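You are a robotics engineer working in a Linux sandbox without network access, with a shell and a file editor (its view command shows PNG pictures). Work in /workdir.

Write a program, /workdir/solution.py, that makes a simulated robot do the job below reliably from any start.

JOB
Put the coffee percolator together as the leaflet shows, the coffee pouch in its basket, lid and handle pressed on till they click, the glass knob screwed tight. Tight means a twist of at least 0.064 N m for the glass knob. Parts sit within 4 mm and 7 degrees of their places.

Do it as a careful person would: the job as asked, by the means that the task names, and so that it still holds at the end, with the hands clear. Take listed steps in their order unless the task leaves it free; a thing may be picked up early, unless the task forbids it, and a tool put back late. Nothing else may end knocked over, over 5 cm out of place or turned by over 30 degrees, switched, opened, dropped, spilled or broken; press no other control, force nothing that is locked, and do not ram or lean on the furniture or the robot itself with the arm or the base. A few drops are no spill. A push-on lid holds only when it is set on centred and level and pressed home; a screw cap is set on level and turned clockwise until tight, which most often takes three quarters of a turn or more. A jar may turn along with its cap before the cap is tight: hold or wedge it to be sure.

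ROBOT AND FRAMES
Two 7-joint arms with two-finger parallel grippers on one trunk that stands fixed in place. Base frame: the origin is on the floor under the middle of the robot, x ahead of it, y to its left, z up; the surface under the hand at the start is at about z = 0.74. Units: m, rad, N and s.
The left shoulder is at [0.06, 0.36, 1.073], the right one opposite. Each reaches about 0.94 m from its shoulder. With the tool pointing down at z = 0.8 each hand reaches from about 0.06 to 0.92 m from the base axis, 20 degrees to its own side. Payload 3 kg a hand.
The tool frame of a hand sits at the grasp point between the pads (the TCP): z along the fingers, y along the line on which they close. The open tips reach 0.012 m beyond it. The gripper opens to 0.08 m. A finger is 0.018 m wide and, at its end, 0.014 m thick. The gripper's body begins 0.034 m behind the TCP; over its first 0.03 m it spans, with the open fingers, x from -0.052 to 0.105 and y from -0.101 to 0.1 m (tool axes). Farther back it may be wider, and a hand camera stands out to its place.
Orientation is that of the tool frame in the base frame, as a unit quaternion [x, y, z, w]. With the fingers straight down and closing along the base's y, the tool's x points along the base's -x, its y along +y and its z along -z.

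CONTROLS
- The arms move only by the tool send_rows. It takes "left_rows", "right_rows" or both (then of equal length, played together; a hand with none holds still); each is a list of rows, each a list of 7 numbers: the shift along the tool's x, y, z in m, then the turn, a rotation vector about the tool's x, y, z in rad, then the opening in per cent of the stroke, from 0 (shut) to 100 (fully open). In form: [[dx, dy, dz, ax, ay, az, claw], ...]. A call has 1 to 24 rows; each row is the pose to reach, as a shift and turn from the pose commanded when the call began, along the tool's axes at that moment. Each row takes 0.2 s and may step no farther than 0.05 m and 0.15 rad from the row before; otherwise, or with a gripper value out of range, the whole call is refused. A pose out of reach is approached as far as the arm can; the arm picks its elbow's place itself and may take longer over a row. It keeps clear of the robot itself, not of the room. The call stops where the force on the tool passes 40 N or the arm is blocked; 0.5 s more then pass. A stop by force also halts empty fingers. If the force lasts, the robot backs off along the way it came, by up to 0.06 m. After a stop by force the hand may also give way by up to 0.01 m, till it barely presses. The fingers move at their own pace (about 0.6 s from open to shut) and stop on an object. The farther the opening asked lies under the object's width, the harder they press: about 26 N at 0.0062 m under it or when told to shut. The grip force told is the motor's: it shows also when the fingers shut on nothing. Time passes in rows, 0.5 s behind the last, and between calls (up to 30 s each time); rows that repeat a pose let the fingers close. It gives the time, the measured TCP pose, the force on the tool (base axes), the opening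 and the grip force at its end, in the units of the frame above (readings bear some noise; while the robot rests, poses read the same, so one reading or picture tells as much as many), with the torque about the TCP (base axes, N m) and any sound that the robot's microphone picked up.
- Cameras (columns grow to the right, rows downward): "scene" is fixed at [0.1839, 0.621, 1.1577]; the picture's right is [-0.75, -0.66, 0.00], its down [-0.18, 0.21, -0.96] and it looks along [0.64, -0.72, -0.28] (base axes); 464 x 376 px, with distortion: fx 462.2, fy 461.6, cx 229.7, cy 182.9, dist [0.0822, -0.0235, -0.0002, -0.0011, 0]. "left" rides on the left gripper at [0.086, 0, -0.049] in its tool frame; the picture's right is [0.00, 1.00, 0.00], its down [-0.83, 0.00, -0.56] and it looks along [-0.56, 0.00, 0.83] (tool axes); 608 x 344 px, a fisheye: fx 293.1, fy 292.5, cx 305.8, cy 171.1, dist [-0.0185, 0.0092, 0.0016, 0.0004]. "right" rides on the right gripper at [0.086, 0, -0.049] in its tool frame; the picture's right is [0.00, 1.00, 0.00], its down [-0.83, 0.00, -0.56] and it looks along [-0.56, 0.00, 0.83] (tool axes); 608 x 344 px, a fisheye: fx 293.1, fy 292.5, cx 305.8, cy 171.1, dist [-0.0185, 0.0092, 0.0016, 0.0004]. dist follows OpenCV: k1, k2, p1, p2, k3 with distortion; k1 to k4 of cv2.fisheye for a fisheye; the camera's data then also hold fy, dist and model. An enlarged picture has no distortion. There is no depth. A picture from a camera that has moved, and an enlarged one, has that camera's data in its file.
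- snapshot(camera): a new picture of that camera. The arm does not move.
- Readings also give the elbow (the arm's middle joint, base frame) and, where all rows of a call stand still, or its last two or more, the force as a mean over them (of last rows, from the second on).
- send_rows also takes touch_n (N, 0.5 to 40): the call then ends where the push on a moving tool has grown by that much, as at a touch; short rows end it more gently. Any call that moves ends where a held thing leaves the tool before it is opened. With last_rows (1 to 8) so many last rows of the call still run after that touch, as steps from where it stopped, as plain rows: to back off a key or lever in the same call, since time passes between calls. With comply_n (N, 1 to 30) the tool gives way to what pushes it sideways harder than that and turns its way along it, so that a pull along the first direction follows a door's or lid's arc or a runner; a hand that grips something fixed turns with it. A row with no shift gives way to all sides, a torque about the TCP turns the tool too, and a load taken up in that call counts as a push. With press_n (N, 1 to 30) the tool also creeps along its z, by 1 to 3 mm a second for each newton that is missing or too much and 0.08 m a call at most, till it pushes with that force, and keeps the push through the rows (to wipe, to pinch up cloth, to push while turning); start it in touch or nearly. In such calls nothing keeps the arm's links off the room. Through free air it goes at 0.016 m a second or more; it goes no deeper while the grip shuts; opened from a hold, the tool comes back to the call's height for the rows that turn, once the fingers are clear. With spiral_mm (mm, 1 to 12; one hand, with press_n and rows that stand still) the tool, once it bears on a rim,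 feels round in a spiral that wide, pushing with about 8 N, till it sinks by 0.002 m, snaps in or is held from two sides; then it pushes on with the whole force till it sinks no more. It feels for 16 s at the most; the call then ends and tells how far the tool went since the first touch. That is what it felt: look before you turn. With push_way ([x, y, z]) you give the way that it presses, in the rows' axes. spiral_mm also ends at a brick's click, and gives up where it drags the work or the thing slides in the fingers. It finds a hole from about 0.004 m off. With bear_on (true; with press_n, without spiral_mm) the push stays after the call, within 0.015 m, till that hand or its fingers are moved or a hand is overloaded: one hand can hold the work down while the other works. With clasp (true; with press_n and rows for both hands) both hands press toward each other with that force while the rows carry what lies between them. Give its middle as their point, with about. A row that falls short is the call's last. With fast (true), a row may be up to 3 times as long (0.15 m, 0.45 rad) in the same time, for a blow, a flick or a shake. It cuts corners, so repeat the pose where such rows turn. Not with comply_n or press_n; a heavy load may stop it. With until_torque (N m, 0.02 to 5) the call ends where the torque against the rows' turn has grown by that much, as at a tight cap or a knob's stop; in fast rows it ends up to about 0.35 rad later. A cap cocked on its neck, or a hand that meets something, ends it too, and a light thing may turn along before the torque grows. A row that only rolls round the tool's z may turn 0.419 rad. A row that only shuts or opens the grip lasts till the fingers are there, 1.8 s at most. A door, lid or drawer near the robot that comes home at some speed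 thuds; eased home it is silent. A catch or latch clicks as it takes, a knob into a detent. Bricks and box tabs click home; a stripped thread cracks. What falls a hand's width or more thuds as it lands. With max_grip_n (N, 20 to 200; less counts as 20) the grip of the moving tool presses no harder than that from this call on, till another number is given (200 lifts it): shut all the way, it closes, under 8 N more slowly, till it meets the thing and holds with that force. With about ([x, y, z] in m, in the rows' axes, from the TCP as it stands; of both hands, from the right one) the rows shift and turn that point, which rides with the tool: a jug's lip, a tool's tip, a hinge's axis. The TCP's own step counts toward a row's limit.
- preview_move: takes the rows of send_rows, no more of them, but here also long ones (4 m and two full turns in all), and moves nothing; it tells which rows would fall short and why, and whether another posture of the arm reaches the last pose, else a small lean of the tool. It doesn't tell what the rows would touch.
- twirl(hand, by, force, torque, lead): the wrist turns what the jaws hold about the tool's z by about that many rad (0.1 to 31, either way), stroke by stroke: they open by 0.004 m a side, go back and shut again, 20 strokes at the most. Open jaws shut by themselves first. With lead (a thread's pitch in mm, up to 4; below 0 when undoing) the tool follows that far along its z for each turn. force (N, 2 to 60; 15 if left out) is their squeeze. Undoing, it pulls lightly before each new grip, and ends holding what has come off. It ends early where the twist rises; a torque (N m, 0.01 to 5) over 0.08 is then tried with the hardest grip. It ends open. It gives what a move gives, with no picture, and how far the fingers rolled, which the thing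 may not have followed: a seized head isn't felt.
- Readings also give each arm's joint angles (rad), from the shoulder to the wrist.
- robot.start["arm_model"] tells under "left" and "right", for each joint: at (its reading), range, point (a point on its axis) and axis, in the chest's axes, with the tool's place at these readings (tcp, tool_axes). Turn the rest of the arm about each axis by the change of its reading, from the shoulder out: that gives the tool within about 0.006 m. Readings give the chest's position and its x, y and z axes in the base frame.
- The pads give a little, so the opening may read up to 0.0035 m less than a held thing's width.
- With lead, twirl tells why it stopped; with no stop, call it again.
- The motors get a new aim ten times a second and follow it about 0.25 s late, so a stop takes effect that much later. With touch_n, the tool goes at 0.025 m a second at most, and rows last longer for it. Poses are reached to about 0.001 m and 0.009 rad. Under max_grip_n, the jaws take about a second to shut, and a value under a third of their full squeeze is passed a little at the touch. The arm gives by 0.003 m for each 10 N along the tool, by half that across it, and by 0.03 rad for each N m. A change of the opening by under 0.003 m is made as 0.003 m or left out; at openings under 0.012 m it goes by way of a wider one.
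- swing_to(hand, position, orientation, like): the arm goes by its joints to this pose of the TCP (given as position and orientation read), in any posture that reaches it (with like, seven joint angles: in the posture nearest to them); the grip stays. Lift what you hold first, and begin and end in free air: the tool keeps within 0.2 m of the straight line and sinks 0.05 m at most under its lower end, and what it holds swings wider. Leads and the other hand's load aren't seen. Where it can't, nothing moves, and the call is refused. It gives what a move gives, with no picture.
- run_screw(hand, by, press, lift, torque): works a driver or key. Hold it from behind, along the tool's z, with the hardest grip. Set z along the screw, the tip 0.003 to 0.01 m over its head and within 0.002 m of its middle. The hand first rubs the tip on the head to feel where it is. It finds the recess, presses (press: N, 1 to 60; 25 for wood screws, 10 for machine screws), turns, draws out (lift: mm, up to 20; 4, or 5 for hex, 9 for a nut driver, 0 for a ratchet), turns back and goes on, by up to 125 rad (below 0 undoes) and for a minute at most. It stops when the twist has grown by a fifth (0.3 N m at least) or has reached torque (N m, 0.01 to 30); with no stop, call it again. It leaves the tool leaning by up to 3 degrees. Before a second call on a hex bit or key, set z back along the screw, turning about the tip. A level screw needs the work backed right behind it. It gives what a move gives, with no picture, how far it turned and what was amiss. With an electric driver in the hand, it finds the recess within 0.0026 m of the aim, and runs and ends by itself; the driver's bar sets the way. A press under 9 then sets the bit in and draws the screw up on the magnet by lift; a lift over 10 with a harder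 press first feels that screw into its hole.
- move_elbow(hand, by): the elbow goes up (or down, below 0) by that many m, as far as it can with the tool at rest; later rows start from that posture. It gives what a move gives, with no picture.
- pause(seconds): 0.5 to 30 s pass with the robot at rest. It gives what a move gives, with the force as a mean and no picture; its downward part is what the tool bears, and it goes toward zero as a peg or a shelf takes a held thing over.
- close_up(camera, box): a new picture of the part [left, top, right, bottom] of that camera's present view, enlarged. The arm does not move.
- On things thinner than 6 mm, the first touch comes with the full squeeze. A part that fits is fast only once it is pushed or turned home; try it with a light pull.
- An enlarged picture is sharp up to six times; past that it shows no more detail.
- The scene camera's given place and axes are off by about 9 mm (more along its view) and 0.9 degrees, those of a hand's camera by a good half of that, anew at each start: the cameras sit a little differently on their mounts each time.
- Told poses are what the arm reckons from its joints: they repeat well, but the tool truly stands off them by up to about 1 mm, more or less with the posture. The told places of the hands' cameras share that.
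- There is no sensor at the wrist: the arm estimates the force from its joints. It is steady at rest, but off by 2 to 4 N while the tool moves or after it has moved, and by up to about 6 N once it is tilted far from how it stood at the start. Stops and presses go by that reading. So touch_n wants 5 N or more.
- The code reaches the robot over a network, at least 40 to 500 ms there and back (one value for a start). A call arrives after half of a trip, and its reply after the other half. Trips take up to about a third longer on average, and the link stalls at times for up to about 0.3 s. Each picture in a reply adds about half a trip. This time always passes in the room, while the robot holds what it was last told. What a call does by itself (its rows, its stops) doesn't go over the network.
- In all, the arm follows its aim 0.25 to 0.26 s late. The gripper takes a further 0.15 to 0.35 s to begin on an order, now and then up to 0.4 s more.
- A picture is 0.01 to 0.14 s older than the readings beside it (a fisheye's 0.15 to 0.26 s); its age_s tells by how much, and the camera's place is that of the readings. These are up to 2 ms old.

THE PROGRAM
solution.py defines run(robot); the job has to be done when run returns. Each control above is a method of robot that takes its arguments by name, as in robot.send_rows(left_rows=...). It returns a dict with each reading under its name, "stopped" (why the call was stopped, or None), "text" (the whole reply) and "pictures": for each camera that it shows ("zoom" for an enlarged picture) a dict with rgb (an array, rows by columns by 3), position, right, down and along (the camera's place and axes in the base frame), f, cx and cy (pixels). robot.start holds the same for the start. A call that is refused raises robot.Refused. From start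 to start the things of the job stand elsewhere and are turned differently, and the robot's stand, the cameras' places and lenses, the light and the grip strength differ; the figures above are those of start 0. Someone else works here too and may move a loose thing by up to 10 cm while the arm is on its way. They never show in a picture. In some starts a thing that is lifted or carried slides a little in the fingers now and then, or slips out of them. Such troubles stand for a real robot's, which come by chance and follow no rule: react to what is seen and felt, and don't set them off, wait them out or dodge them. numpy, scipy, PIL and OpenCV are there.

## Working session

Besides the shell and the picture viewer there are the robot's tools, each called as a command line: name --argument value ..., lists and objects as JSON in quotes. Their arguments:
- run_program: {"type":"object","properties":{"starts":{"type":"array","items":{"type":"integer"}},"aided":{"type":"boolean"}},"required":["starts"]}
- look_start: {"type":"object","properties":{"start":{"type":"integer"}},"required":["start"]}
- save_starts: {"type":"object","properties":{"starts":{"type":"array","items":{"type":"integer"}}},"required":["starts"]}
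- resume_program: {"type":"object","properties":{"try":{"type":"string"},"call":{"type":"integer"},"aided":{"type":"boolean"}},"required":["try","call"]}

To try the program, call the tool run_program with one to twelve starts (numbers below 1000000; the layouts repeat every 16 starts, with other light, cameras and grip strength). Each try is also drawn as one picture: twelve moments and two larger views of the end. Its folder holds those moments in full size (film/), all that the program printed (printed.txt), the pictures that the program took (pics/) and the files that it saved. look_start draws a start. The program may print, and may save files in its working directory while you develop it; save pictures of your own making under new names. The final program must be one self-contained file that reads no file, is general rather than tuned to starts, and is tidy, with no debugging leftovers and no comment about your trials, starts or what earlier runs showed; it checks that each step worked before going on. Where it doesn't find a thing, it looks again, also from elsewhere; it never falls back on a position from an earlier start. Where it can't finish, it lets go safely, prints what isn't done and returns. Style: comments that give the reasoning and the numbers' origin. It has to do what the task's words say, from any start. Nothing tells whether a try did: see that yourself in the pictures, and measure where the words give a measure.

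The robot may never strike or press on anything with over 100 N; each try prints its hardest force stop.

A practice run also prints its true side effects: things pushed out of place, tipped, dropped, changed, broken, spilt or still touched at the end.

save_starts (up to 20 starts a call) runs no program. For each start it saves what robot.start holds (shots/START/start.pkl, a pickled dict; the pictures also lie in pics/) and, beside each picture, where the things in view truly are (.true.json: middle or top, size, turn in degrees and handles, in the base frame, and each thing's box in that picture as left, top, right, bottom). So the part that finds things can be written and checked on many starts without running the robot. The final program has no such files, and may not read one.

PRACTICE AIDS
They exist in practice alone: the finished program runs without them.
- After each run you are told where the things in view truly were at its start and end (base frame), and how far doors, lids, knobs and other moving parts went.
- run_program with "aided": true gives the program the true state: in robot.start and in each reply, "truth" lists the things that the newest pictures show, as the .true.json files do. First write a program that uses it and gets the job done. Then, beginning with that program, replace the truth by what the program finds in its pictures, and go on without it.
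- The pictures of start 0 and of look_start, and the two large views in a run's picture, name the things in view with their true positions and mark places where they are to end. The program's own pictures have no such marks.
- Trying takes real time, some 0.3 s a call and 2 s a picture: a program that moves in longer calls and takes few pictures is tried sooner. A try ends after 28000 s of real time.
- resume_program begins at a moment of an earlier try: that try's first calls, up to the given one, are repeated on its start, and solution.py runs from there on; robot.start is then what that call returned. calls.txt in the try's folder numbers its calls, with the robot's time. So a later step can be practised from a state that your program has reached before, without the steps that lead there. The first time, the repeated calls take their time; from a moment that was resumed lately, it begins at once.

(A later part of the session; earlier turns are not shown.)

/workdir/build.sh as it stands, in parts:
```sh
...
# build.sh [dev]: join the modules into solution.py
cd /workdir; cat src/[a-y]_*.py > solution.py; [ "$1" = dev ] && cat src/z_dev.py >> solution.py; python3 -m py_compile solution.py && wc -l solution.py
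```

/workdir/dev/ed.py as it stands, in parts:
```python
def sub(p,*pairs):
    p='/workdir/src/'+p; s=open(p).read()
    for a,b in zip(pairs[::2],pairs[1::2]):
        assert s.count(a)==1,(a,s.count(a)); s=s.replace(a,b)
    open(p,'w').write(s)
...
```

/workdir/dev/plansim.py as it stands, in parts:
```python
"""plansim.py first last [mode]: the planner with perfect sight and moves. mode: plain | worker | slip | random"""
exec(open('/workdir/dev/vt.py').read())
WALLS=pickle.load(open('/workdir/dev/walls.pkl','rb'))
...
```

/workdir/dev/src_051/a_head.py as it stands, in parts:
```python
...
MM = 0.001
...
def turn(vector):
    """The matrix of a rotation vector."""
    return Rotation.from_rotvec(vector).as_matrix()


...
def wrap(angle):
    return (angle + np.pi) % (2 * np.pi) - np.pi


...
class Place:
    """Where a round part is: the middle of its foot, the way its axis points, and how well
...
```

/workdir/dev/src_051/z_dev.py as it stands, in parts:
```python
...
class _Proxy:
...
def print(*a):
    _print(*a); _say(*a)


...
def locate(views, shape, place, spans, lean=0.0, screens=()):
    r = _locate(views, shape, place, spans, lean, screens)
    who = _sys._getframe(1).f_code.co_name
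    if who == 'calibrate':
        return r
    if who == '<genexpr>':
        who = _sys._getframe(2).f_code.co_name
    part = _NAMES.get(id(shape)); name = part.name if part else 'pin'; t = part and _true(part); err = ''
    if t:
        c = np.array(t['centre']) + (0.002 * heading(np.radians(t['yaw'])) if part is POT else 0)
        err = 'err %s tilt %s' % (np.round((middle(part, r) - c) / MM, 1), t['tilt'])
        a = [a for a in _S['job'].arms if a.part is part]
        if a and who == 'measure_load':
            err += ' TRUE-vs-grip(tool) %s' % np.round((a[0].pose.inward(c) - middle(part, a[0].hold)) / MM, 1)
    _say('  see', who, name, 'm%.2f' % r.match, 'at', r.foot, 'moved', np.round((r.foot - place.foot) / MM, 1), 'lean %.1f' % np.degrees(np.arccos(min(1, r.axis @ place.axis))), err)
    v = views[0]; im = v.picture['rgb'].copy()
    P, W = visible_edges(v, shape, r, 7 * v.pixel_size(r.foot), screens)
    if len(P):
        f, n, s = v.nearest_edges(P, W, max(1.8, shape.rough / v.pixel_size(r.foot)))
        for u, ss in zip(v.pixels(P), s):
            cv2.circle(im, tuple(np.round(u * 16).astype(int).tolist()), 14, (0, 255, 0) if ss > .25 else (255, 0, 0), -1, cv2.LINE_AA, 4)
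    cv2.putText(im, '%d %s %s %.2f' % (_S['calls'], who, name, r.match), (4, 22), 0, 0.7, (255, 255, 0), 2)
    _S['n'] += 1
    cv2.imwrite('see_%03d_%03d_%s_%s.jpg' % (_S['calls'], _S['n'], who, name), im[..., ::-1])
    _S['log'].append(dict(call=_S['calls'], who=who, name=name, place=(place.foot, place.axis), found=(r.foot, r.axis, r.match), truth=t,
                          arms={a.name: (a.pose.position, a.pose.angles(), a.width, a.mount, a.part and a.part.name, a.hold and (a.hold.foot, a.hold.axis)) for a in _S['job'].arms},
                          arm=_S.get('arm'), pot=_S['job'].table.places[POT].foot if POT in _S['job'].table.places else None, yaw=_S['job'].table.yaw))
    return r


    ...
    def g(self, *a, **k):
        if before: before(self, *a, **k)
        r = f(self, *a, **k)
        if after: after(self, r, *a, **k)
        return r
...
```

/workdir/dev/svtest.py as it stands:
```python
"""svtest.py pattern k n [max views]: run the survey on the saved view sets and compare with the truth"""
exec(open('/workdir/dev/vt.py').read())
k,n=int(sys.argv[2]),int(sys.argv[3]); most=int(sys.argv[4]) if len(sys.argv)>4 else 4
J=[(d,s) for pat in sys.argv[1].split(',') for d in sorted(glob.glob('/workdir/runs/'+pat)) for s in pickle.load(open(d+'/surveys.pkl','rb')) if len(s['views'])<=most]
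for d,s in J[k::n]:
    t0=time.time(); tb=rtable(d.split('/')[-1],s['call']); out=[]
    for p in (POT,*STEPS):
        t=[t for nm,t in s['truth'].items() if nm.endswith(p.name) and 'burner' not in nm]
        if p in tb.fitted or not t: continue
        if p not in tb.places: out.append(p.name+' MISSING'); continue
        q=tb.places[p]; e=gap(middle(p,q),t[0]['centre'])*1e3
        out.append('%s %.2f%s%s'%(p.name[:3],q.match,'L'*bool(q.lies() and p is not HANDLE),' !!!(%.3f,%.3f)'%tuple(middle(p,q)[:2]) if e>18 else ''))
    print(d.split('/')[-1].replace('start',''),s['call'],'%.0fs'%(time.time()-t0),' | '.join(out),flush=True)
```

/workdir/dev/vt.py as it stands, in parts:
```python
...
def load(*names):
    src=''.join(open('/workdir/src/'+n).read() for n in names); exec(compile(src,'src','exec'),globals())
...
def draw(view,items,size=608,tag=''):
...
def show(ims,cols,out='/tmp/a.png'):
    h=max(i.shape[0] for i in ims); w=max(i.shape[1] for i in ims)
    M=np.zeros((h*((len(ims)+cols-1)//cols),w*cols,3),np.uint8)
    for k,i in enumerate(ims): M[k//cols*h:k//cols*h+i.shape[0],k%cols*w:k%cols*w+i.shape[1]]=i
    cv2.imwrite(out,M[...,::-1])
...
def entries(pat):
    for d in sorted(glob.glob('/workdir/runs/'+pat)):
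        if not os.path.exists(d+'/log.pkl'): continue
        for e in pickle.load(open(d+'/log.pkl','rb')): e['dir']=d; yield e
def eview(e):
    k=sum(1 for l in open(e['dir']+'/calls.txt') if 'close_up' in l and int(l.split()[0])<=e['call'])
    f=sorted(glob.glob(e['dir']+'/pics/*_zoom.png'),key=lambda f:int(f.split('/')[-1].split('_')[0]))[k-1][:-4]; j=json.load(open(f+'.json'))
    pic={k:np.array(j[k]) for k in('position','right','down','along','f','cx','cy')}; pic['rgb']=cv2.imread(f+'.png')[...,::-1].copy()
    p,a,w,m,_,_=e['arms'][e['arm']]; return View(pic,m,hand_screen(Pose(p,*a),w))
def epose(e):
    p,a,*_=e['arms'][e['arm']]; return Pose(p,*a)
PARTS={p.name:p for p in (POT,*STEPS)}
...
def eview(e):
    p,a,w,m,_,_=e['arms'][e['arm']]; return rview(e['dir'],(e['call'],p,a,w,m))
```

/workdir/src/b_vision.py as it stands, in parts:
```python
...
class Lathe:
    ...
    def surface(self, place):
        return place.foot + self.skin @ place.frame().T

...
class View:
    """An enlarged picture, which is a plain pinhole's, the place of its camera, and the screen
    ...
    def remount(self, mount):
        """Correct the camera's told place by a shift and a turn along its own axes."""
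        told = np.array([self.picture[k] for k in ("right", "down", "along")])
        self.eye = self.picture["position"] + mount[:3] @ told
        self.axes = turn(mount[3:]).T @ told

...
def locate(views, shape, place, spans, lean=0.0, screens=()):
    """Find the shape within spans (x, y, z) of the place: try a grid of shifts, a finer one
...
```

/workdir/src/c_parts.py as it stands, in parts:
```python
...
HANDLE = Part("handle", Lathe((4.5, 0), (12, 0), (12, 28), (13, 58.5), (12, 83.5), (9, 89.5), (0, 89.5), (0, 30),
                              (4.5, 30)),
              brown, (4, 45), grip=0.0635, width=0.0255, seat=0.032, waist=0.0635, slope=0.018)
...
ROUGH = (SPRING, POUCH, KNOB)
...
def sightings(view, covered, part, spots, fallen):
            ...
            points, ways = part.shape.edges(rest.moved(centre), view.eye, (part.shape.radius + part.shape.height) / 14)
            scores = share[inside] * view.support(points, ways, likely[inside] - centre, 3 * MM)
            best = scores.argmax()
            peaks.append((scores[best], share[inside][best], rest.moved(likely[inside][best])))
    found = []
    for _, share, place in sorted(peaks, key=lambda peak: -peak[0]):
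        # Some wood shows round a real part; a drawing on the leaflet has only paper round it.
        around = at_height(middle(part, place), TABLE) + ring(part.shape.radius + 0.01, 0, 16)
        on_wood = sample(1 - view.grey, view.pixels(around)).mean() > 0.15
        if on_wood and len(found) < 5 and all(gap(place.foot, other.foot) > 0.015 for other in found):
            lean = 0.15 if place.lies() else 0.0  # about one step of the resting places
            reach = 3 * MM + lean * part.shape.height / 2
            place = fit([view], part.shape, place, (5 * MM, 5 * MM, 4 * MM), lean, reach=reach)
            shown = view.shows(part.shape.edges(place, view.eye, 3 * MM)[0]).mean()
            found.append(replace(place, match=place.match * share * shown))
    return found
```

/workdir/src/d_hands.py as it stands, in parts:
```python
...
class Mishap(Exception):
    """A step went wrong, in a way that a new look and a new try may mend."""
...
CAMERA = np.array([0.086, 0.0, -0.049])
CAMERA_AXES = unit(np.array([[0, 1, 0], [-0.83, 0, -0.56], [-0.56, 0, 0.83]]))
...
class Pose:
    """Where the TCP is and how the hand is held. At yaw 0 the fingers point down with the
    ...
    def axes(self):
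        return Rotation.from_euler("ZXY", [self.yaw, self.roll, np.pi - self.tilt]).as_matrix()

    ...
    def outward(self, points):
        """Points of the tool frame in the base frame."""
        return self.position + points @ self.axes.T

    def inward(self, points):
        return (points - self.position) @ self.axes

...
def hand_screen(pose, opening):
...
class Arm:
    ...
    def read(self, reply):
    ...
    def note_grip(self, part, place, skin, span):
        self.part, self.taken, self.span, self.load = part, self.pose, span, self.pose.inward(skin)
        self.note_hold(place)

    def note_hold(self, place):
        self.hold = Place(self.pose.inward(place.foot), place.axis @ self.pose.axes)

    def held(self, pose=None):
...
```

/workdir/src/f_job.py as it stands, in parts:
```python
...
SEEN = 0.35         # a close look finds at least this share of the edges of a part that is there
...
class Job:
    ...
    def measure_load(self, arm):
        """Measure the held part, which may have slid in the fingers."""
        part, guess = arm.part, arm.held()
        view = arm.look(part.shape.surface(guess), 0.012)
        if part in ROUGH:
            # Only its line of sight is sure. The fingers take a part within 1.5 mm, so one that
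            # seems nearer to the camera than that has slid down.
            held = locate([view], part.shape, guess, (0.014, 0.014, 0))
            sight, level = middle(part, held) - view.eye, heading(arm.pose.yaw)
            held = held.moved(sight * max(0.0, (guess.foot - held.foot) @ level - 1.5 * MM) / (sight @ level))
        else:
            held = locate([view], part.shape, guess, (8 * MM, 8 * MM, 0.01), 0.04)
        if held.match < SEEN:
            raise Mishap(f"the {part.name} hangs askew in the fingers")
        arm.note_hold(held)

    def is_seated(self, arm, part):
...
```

View /tmp/a.png

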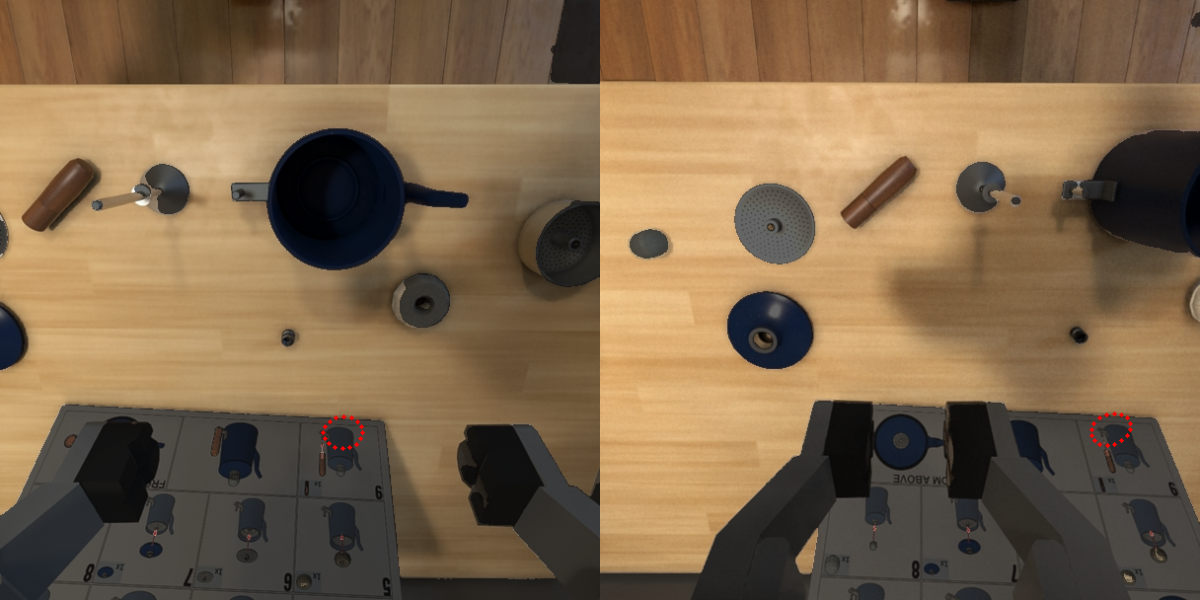

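```bash
cd /workdir && sed -i 's/view.pixels(around)).mean() > 0.15/view.pixels(around)).mean() > 0.2/' src/c_parts.py && ./build.sh dev && for k in 0 1; do python3 dev/svtest.py '051_*,040_*,053_*' $k 2 12 > /tmp/sv$k.txt 2>&1 & done; wait; cat /tmp/sv0.txt /tmp/sv1.txt | grep -E '!!!|MISSING|Error' | cut -c1-250; for k in 0 1; do diff <(cut -d' ' -f1,2,4- /tmp/svo$k.txt) <(cut -d' ' -f1,2,4- /tmp/sv$k.txt) | cut -c1-200; done
python3 - <<'EOF'
import cv2,glob,numpy as np
d='/workdir/runs/052_start205/pics/'
import os
F=sorted(glob.glob(d+'*_zoom.png'),key=lambda f:int(os.path.basename(f).split('_')[0]))
C=[int(l.split()[0]) for l in open('/workdir/runs/052_start205/calls.txt') if 'close_up' in l]
print(len(F),len(C))
off=len(C)-len(F)
sel=[(c,f) for c,f in zip(C[off:],F) if 395<=c]
print([c for c,f in sel])
ims=[]
for c,f in sel:
    im=cv2.resize(cv2.imread(f),(260,260)); cv2.putText(im,str(c),(4,20),0,.7,(0,255,255),2); ims.append(im)
while len(ims)%6: ims.append(ims[0]*0)
cv2.imwrite('/tmp/a.png',np.vstack([np.hstack(ims[i:i+6]) for i in range(0,len(ims),6)]))
EOF
```

```text
1993 solution.py
040_38 21 10s pot 0.57 | ste 1.01 | spr 0.74 | bas 0.95 | pou 0.76 | pla 1.23 | lid 1.44 | kno 1.30 | han 0.82 !!!(0.847,-0.204)
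39c39
< 040_55 172 pot 0.94 | spr 0.56L !!!(0.912,-0.162) | bas 0.93 | pou 0.68 | pla 1.32 | lid 1.41 | kno 1.12 | han 1.24
---
> 040_55 172 pot 0.94 | spr 0.53 | bas 0.93 | pou 0.68 | pla 1.32 | lid 1.41 | kno 1.12 | han 1.24
37c37
< 040_53 94 pot 1.09 | ste 1.06 | spr 0.96 | bas 0.98 | pou 0.87 | pla 1.26 | lid 1.35 | kno 0.83 !!!(0.947,0.090) | han 1.28
---
> 040_53 94 pot 1.09 | ste 1.06 | spr 0.96 | bas 0.98 | pou 0.87 | pla 1.26 | lid 1.35 | kno 0.79 | han 1.28
97 97
[395, 408, 409, 412, 413, 423, 433, 439, 442, 443, 468, 471, 477, 480, 485, 489, 499, 505, 508, 509, 531, 532]
```

View /tmp/a.png

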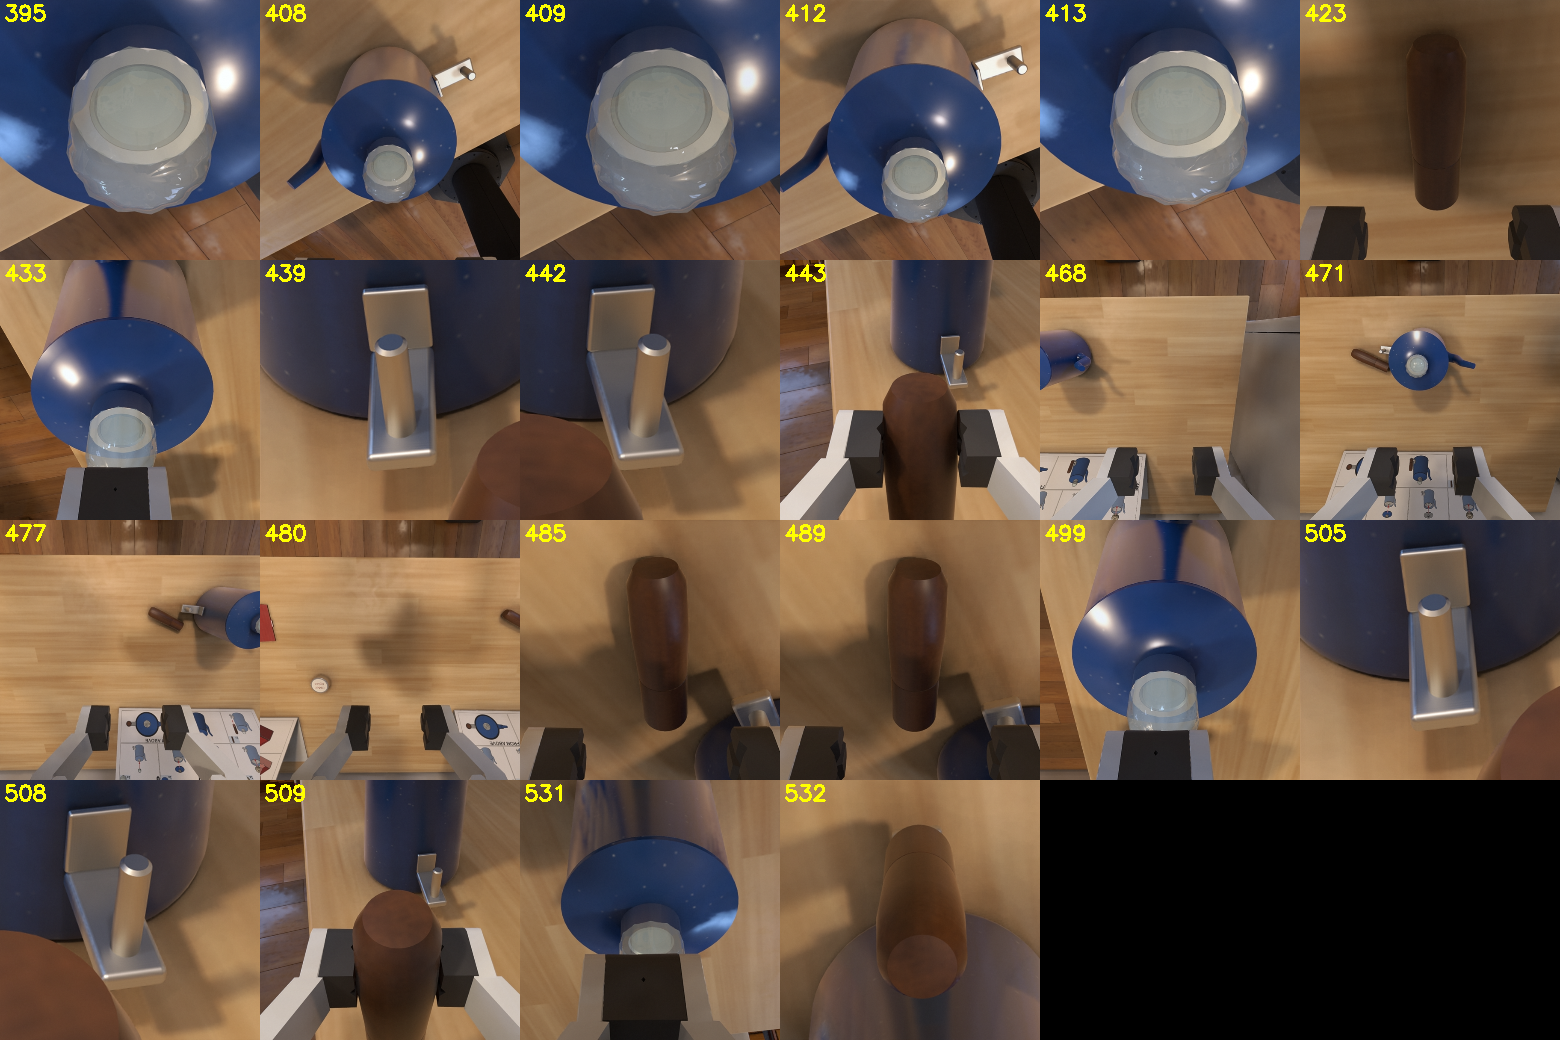

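```bash
cd /workdir && sed -n 150,290p src/b_vision.py; cat > /tmp/w.py <<'EOF'
exec(open('/workdir/dev/vt.py').read())
d='/workdir/runs/052_start205'
def view_at(call,width=.023):
    C=[int(l.split()[0]) for l in open(d+'/calls.txt') if 'close_up' in l]
    F=sorted(glob.glob(d+'/pics/*_zoom.png'),key=lambda f:int(f.split('/')[-1].split('_')[0]))
    f=F[C.index(call)][:-4]; j=json.load(open(f+'.json'))
    pic={k:np.array(j[k]) for k in('position','right','down','along','f','cx','cy')}; pic['rgb']=cv2.imread(f+'.png')[...,::-1].copy()
    R=np.array([pic[k] for k in('right','down','along')]).T@CAMERA_AXES; y,r,p=Rotation.from_matrix(R).as_euler('ZXY')
    pose=Pose(pic['position']-R@CAMERA,y,wrap(np.pi-p),r)
    return View(pic,np.zeros(6),hand_screen(pose,width)),pose
ims=[]
for call in (443,509):
    v,pose=view_at(call); res=[]
    for lean in np.arange(-.4,.41,.08):
      for dx in (-.015,0,.015):
        ax=np.array([np.cos(lean),0,np.sin(lean)]); g=Place(pose.outward(np.array([0,0,.002])-(.0635+dx)*ax),pose.axes@ax)
        r=locate([v],HANDLE.shape,g,(.008,.008,.01),.04); res.append((r.match,lean,dx,r))
    res.sort(key=lambda r:-r[0])
    for m,l,dx,r in res[:4]+[r for r in res if abs(r[1])<1e-6 and r[2]==0]: print(call,'%.2f %.2f %.3f'%(m,l,dx),np.round(pose.inward(r.foot)*1e3,1),np.round(r.axis@pose.axes,3))
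    ims.append(draw(v,[(HANDLE.shape,res[0][3])],size=520))
    ims.append(draw(v,[(HANDLE.shape,[r for r in res if abs(r[1])<1e-6 and r[2]==0][0][3])],size=520))
show(ims,2)
EOF
python3 /tmp/w.py; sed -n 424,464p runs/052_start205/calls.txt | awk '{printf "%s %s %s; ", $1,$2,$4}'
```

```text
        mask = np.zeros(self.light.shape[:2], np.float32)
        x, y = np.round(self.pixels(skin)).astype(int).T
        inside = (x >= 0) & (y >= 0) & (x < mask.shape[1]) & (y < mask.shape[0])
        mask[y[inside], x[inside]] = 1
        return cv2.erode(cv2.dilate(mask, disc(12)), disc(10))  # fills in between the skin's points

    def across(self, points, ways):
        """In the picture, the unit normals of edges that run these ways."""
        run = unit(self.pixels(points + MM * ways) - self.pixels(points))
        return run[:, ::-1] * [1, -1]

    def field(self, blur):
        """Each pixel's edge as a vector at twice its angle and at most 1 long, smeared over
        about blur pixels. Along a line it adds up; on dots and noise it cancels."""
        blur = max(1, round(blur))
        if blur not in self.fields:
            xx, xy, yy = cv2.split(self.slopes)
            field = np.dstack([xx - yy, 2 * xy]) / (xx + yy + self.EDGE ** 2)[..., None]
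            field = cv2.GaussianBlur(field, (0, 0), blur) * np.hypot(1, blur / 1.5)
            self.fields[blur] = field / np.maximum(1, np.linalg.norm(field, axis=2, keepdims=True))
        return self.fields[blur]

    def support(self, points, ways, shifts, step):
        """For each shift of these edges, how well the picture bears them out (0 to 1)."""
        nx, ny = self.across(points, ways).T
        field = self.field(0.5 * step / self.pixel_size(points.mean(axis=0)))
        found = sample(field, self.pixels(points + shifts[:, None]))
        return (found[..., 0] * (nx * nx - ny * ny) + found[..., 1] * 2 * nx * ny).mean(axis=1)

    def nearest_edges(self, points, ways, reach):
        """For each point, the best edge of its direction within reach pixels: where it is, its
        normal, and its strength (0 for none)."""
        pixels, normals = self.pixels(points), self.across(points, ways)
        offsets = np.arange(-np.ceil(reach) - 1, np.ceil(reach) + 1.5)
        xx, xy, yy = np.moveaxis(sample(self.slopes, pixels[:, None] + offsets[:, None] * normals[:, None]), 2, 0)
        nx, ny = normals[:, :1], normals[:, 1:]
        energy = np.maximum(xx * nx * nx + 2 * xy * nx * ny + yy * ny * ny, 0)
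        # With 0.8 of its energy along the normal, an edge runs within 27 degrees of the way sought.
        strength = energy / (energy + self.EDGE ** 2) * (energy > 0.8 * (xx + yy))
        # A parabola through three neighbours places each peak to a fraction of a pixel.
        left, here, right = (np.sqrt(energy[:, k:len(offsets) - 2 + k]) for k in range(3))
        peak = (here >= left) & (here > right)
        offsets = offsets[1:-1] + peak * 0.5 * (right - left) / np.where(peak, 2 * here - left - right, 1)
        strength = strength[:, 1:-1] * peak
        pick = np.arange(len(points)), np.argmax(strength * np.exp(-(offsets / reach) ** 2), axis=1)
        return pixels + offsets[pick][:, None] * normals, normals, strength[pick]


def visible_edges(view, shape, place, spacing, screens):
    points, ways = shape.edges(place, view.eye, spacing)
    shown = view.shows(points)
    for screen in screens:
        shown &= ~screen(points, view.eye)
    return points[shown], ways[shown]


def fit(views, shape, place, slack, lean=0.0, screens=(), reach=2 * MM):
    """Move the shape from a place that is right within about reach till its edges lie on those
    in the views. slack (x, y, z) and lean tell how far it can truly be off in each way; zero
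    holds it. The result's match is the share of its edges that were found."""
    slack = np.array([*slack, lean, lean]) + 1e-9
    first, sideways = place, np.array(square_to(place.axis))
    centre = first.along(shape.height / 2)

    def moved(change):
        spin = turn(change[3:] @ sideways)
        return lambda points: centre + change[:3] + (points - centre) @ spin.T

    change, match = np.zeros(5), 0.0
    # Least squares, with the search for each point's edge narrowed round by round.
    for share in (1, 0.7, 0.5, 0.3, 0.15, 0, 0):
        rows, misses, hits = [np.diag(1 / slack)], [-change / slack], []
        for view in views:
            size = view.pixel_size(centre)
            points, ways = visible_edges(view, shape, place, 5 * size, screens)
            if len(points) < 12:
                continue
            span = max(1.8, max(share * reach, 1.5 * shape.rough) / size)
            found, normals, strength = view.nearest_edges(points, ways, span)
            miss = ((found - view.pixels(points)) * normals).sum(axis=1)
            # Neighbouring points share their errors, so each counts as good to 2 pixels only.
            weight = np.sqrt(strength / (1 + (miss / (0.4 * span)) ** 2)) / 2
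            slopes = [((view.pixels(moved(nudge)(points)) - view.pixels(points)) * normals).sum(axis=1) / 1e-5
                      for nudge in 1e-5 * np.eye(5)]
            rows.append(np.column_stack(slopes) * weight[:, None])
            misses.append(miss * weight)
            hits.append(np.sqrt(strength) * (np.abs(miss) < max(1.0, shape.rough / size)))
        if not hits:
            return replace(first, match=0.0)
        change = change + slack * np.linalg.lstsq(np.vstack(rows) * slack, np.concatenate(misses), rcond=None)[0]
        place = Place(moved(change)(first.foot), turn(change[3:] @ sideways) @ first.axis)
        match = float(np.concatenate(hits).mean())
    return replace(place, match=match)


def locate(views, shape, place, spans, lean=0.0, screens=()):
    """Find the shape within spans (x, y, z) of the place: try a grid of shifts, a finer one
    round each of the best few, and fit from there. Several are followed up because the two
    edges of a thin wall are easily taken for each other."""
    spacing = (shape.radius + shape.height) / 20
    edges = [(view, *visible_edges(view, shape, place, spacing, screens)) for view in views]

    def scores(shifts, step):
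        return sum((view.support(points, ways, shifts, step) for view, points, ways in edges if len(points)),
                   np.zeros(len(shifts)))

    step = max(1.2 * MM, max(spans) / 10)
    coarse = grid(spans, step)
    fine = grid(np.minimum(spans, step), step / 3)
    remaining, results = scores(coarse, step), []
    while len(results) < 4 and remaining.max() > -1:
        shift = coarse[np.argmax(remaining)]
        remaining[np.linalg.norm(coarse - shift, axis=1) < 1.9 * step] = -1
        shift = shift + fine[np.argmax(scores(shift + fine, step / 3))]
        results.append(fit(views, shape, place.moved(shift), spans, lean, screens,
                           reach=step / 2 + lean * (shape.radius + shape.height / 2)))
    return max(results, key=lambda result: result.match)


def calibrate(views, shape, place, screens):
    """The camera's error on its mount, and the place of a shape that it saw from all sides: only
    with the right mount do the views agree on that place. Also gives how far they still differ."""
    mount, spans = np.zeros(6), (0.015, 0.015, 0.01)
    top = shape.height * UP
    for _ in range(3):
        seen = []
        for view in views:
            view.remount(mount)
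            found = locate([view], shape, place, spans, screens=screens)
            seen.append(view.axes @ (found.foot + top - view.eye))

        def misses(guess):
            for view in views:
                view.remount(guess[:6])
            common = at_height(guess[6:], TABLE) + top
            apart = [view.eye + point @ view.axes - common for view, point in zip(views, seen)]
            # A view is good to about 0.3 mm; the task puts the mount's error at 5 mm and 0.009 rad.
            return np.concatenate([np.ravel(apart) / (0.3 * MM), guess[:3] / (5 * MM), guess[3:6] / 0.009])

        best = least_squares(misses, [*mount, *place.foot[:2]], x_scale=MM, loss="soft_l1")
        mount, place, spans = best.x[:6], Place(at_height(best.x[6:], TABLE), UP), (3 * MM,) * 3
443 0.83 0.24 0.015 [-69.7   3.8 -12.4] [ 0.957 -0.023  0.288]
443 0.83 0.24 0.000 [-69.7   3.8 -12.4] [ 0.957 -0.023  0.288]
443 0.82 0.40 0.015 [-69.2   4.  -13.5] [ 0.954 -0.026  0.298]
443 0.82 0.32 0.000 [-69.4   3.9 -13.1] [ 0.956 -0.024  0.294]
443 0.63 0.00 0.000 [-72.3   1.2   1.5] [0.994 0.008 0.106]
509 0.90 -0.16 -0.015 [-62.8   2.7   3.6] [ 0.999 -0.006 -0.041]
509 0.90 -0.08 0.015 [-62.8   2.8   3.4] [ 0.999 -0.007 -0.039]
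509 0.90 -0.08 0.000 [-62.8   2.8   3.4] [ 0.999 -0.007 -0.039]
509 0.90 -0.08 -0.015 [-62.8   2.7   3.5] [ 0.999 -0.007 -0.04 ]
509 0.89 0.00 0.000 [-62.8   2.8   3.3] [ 0.999 -0.007 -0.038]
424 749.0 send_rows; 425 749.7 send_rows; 426 752.7 send_rows; 427 754.3 send_rows; 428 759.7 send_rows; 429 763.3 send_rows; 430 768.7 send_rows; 431 769.8 send_rows; 432 773.0 send_rows; 433 773.0 close_up; 434 774.5 send_rows; 435 777.6 send_rows; 436 779.8 send_rows; 437 780.8 send_rows; 438 781.8 pause; 439 781.9 close_up; 440 783.4 send_rows; 441 784.5 pause; 442 784.5 close_up; 443 784.8 close_up; 444 788.3 send_rows; 445 789.1 send_rows; 446 789.9 send_rows; 447 790.6 send_rows; 448 791.4 send_rows; 449 792.2 send_rows; 450 792.9 send_rows; 451 793.7 send_rows; 452 795.1 send_rows; 453 796.1 send_rows; 454 797.0 send_rows; 455 798.7 send_rows; 456 802.4 send_rows; 457 803.9 send_rows; 458 805.1 send_rows; 459 806.2 send_rows; 460 811.6 send_rows; 461 813.6 send_rows; 462 814.4 swing_to; 463 819.8 send_rows; 464 824.3 send_rows; 
```

View /tmp/a.png

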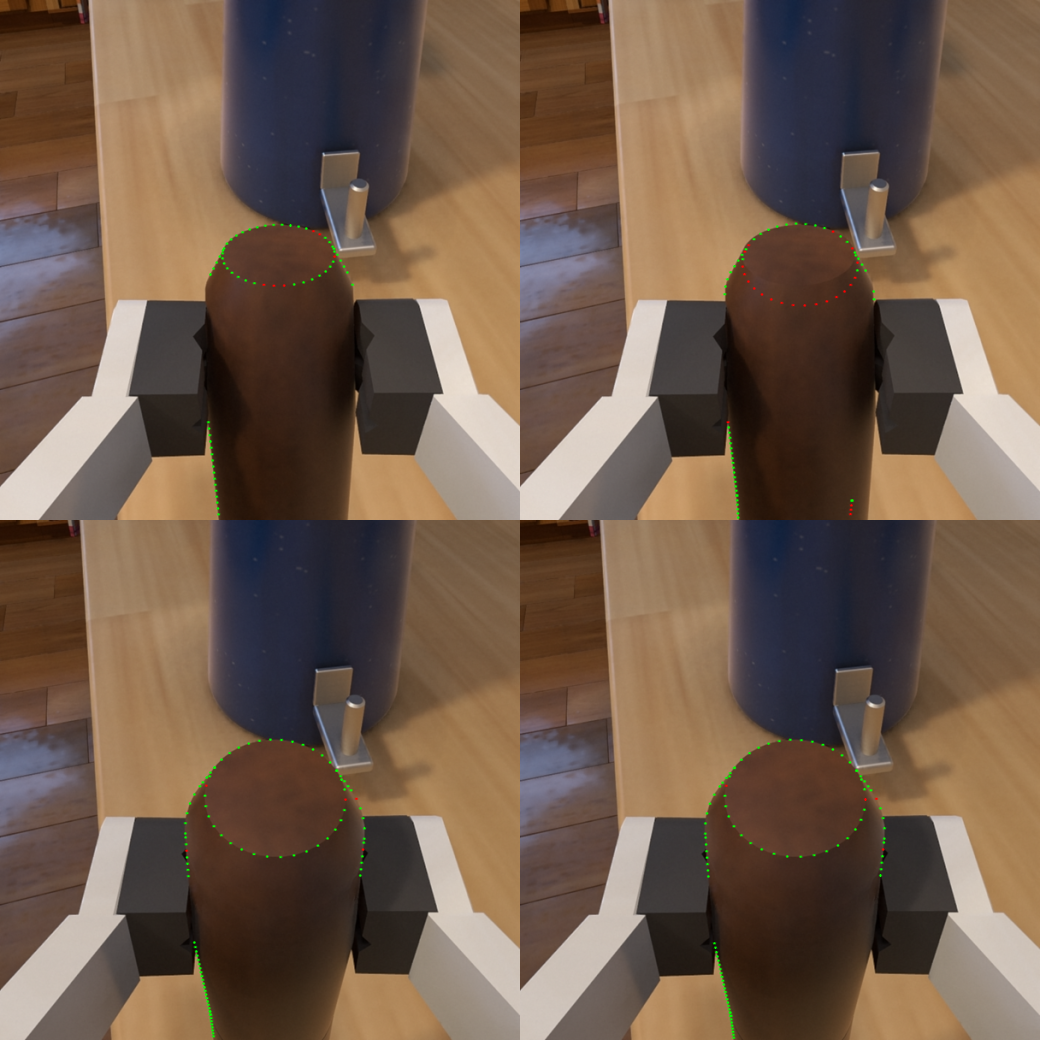

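```bash
cd /workdir && cat > /tmp/ml.py <<'EOF'
exec(open('/workdir/dev/vt.py').read())
k=int(sys.argv[1])
E=[e for pat in ('030_*','040_*','051_*','053_*') for e in entries(pat) if e['who']=='measure_load' and PARTS[e['name']] not in ROUGH]
for e in E[k::2]:
    try: v=eview(e)
    except Exception as x: continue
    part=PARTS[e['name']]; pose=epose(e); g=Place(*e['place']); res=[]; t0=time.time()
    for s in (0,.15,-.15,.3,-.3,.45,-.45):
        R=turn(s*pose.axes[:,1]); q=Place(pose.position+R@(g.foot-pose.position),R@g.axis)
        r=locate([v],part.shape,q,(8*MM,8*MM,.01),.04); res.append((r.match,np.arccos(min(1,r.axis@g.axis)),s))
    far=[r for r in res if r[1]>.12] or [(0,0,0)]
    print(e['dir'].split('/')[-1],e['call'],part.name,'first %.2f lean %.3f'%res[0][:2],'bestnear %.2f'%max([r[0] for r in res if r[1]<=.12] or [0]),'far %.2f lean %.2f'%max(far)[:2],'%.1fs'%(time.time()-t0),flush=True)
EOF
python3 /tmp/ml.py 0 > /tmp/ml0.txt & python3 /tmp/ml.py 1 > /tmp/ml1.txt; wait; python3 - <<'EOF'
import numpy as np
L=[l.split() for f in ('/tmp/ml0.txt','/tmp/ml1.txt') for l in open(f)]
for p in ('stem','basket','plate','lid','handle'):
    R=[l for l in L if l[2]==p]; a=np.array([[float(l[4]),float(l[6]),float(l[8]),float(l[10]),float(l[13][:-1])] for l in R])
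    print(p,len(R),'first',np.percentile(a[:,0],[0,5,25,50,100]).round(2),'lean',np.percentile(a[:,1],[50,95,100]).round(3),'far-first',np.percentile(a[:,3]-a[:,0],[50,95,100]).round(2),'t',a[:,4].mean().round(1))
for l in L:
    if float(l[10])>float(l[4])-.03 or float(l[6])>.07: print(*l)
EOF
```

```text
stem 38 first [0.72 0.73 0.78 0.81 0.89] lean [0.004 0.007 0.008] far-first [-0.52 -0.4  -0.36] t 0.8
basket 38 first [0.76 0.79 0.82 0.85 0.91] lean [0.002 0.005 0.006] far-first [-0.51 -0.44 -0.41] t 1.0
plate 38 first [0.71 0.72 0.74 0.77 0.9 ] lean [0.006 0.01  0.012] far-first [-0.36 -0.32 -0.29] t 0.8
lid 38 first [0.59 0.65 0.74 0.75 0.8 ] lean [0.005 0.008 0.011] far-first [-0.39 -0.32 -0.29] t 1.1
handle 37 first [0.83 0.88 0.9  0.91 0.96] lean [0.012 0.022 0.041] far-first [-0.32 -0.23 -0.21] t 0.7
```

```bash
cd /workdir && cat > /tmp/e.py <<'EOF'
exec(open('/workdir/dev/ed.py').read())
sub('f_job.py','''        """Measure the held part, which may have slid in the fingers."""
''','''        """Measure the held part, which may have slid in the fingers or swung round between the
        pads. Near the pot and the table the hand has room to make up for a lean of 0.1 rad."""
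''','''            held = locate([view], part.shape, guess, (8 * MM, 8 * MM, 0.01), 0.04)
        if held.match < SEEN:
            raise Mishap(f"the {part.name} hangs askew in the fingers")
        arm.note_hold(held)
''','''            swung = (arm.held(replace(arm.pose, tilt=arm.pose.tilt + swing)) for swing in np.linspace(-0.45, 0.45, 7))
            held = max((locate([view], part.shape, place, (8 * MM, 8 * MM, 0.01), 0.04) for place in swung),
                       key=lambda place: place.match)
        if held.match >= SEEN:
            arm.note_hold(held, part.shape.surface(held))
        if held.match < SEEN or held.axis @ guess.axis < np.cos(0.1):
            raise Mishap(f"the {part.name} hangs askew in the fingers")
''')
sub('d_hands.py','''        self.part, self.taken, self.span, self.load = part, self.pose, span, self.pose.inward(skin)
        self.note_hold(place)

    def note_hold(self, place):
        self.hold = Place(self.pose.inward(place.foot), place.axis @ self.pose.axes)
''','''        self.part, self.taken, self.span = part, self.pose, span
        self.note_hold(place, skin)

    def note_hold(self, place, skin):
        self.hold, self.load = Place(self.pose.inward(place.foot), place.axis @ self.pose.axes), self.pose.inward(skin)
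''')
sub('z_dev.py','''    if who == 'calibrate':
        return r
''','''    if who == 'calibrate':
        return r
    if who == '<genexpr>' and _sys._getframe(2).f_code.co_name == 'measure_load' and r.match < 0.55:
        return r
''')
EOF
python3 /tmp/e.py && grep -n note_hold src/*.py dev/*.py && ./build.sh && python3 dev/lint.py; ./build.sh dev; python3 dev/mkres.py 2>/dev/null; ./build.sh dev
```

```text
src/d_hands.py:235:        self.note_hold(place, skin)
src/d_hands.py:237:    def note_hold(self, place, skin):
src/f_job.py:167:            arm.note_hold(held, part.shape.surface(held))
dev/solution_052.py:785:        self.note_hold(place)
dev/solution_052.py:787:    def note_hold(self, place):
dev/solution_052.py:1330:        arm.note_hold(held)
1853 solution.py
unused ['_', '__init__']
undefined []
blue {'redness', 'light'}
cool {'redness', 'light'}
pale {'redness'}
dark {'redness'}
brown {'warmth'}
long []
1999 solution.py
1999 solution.py
```

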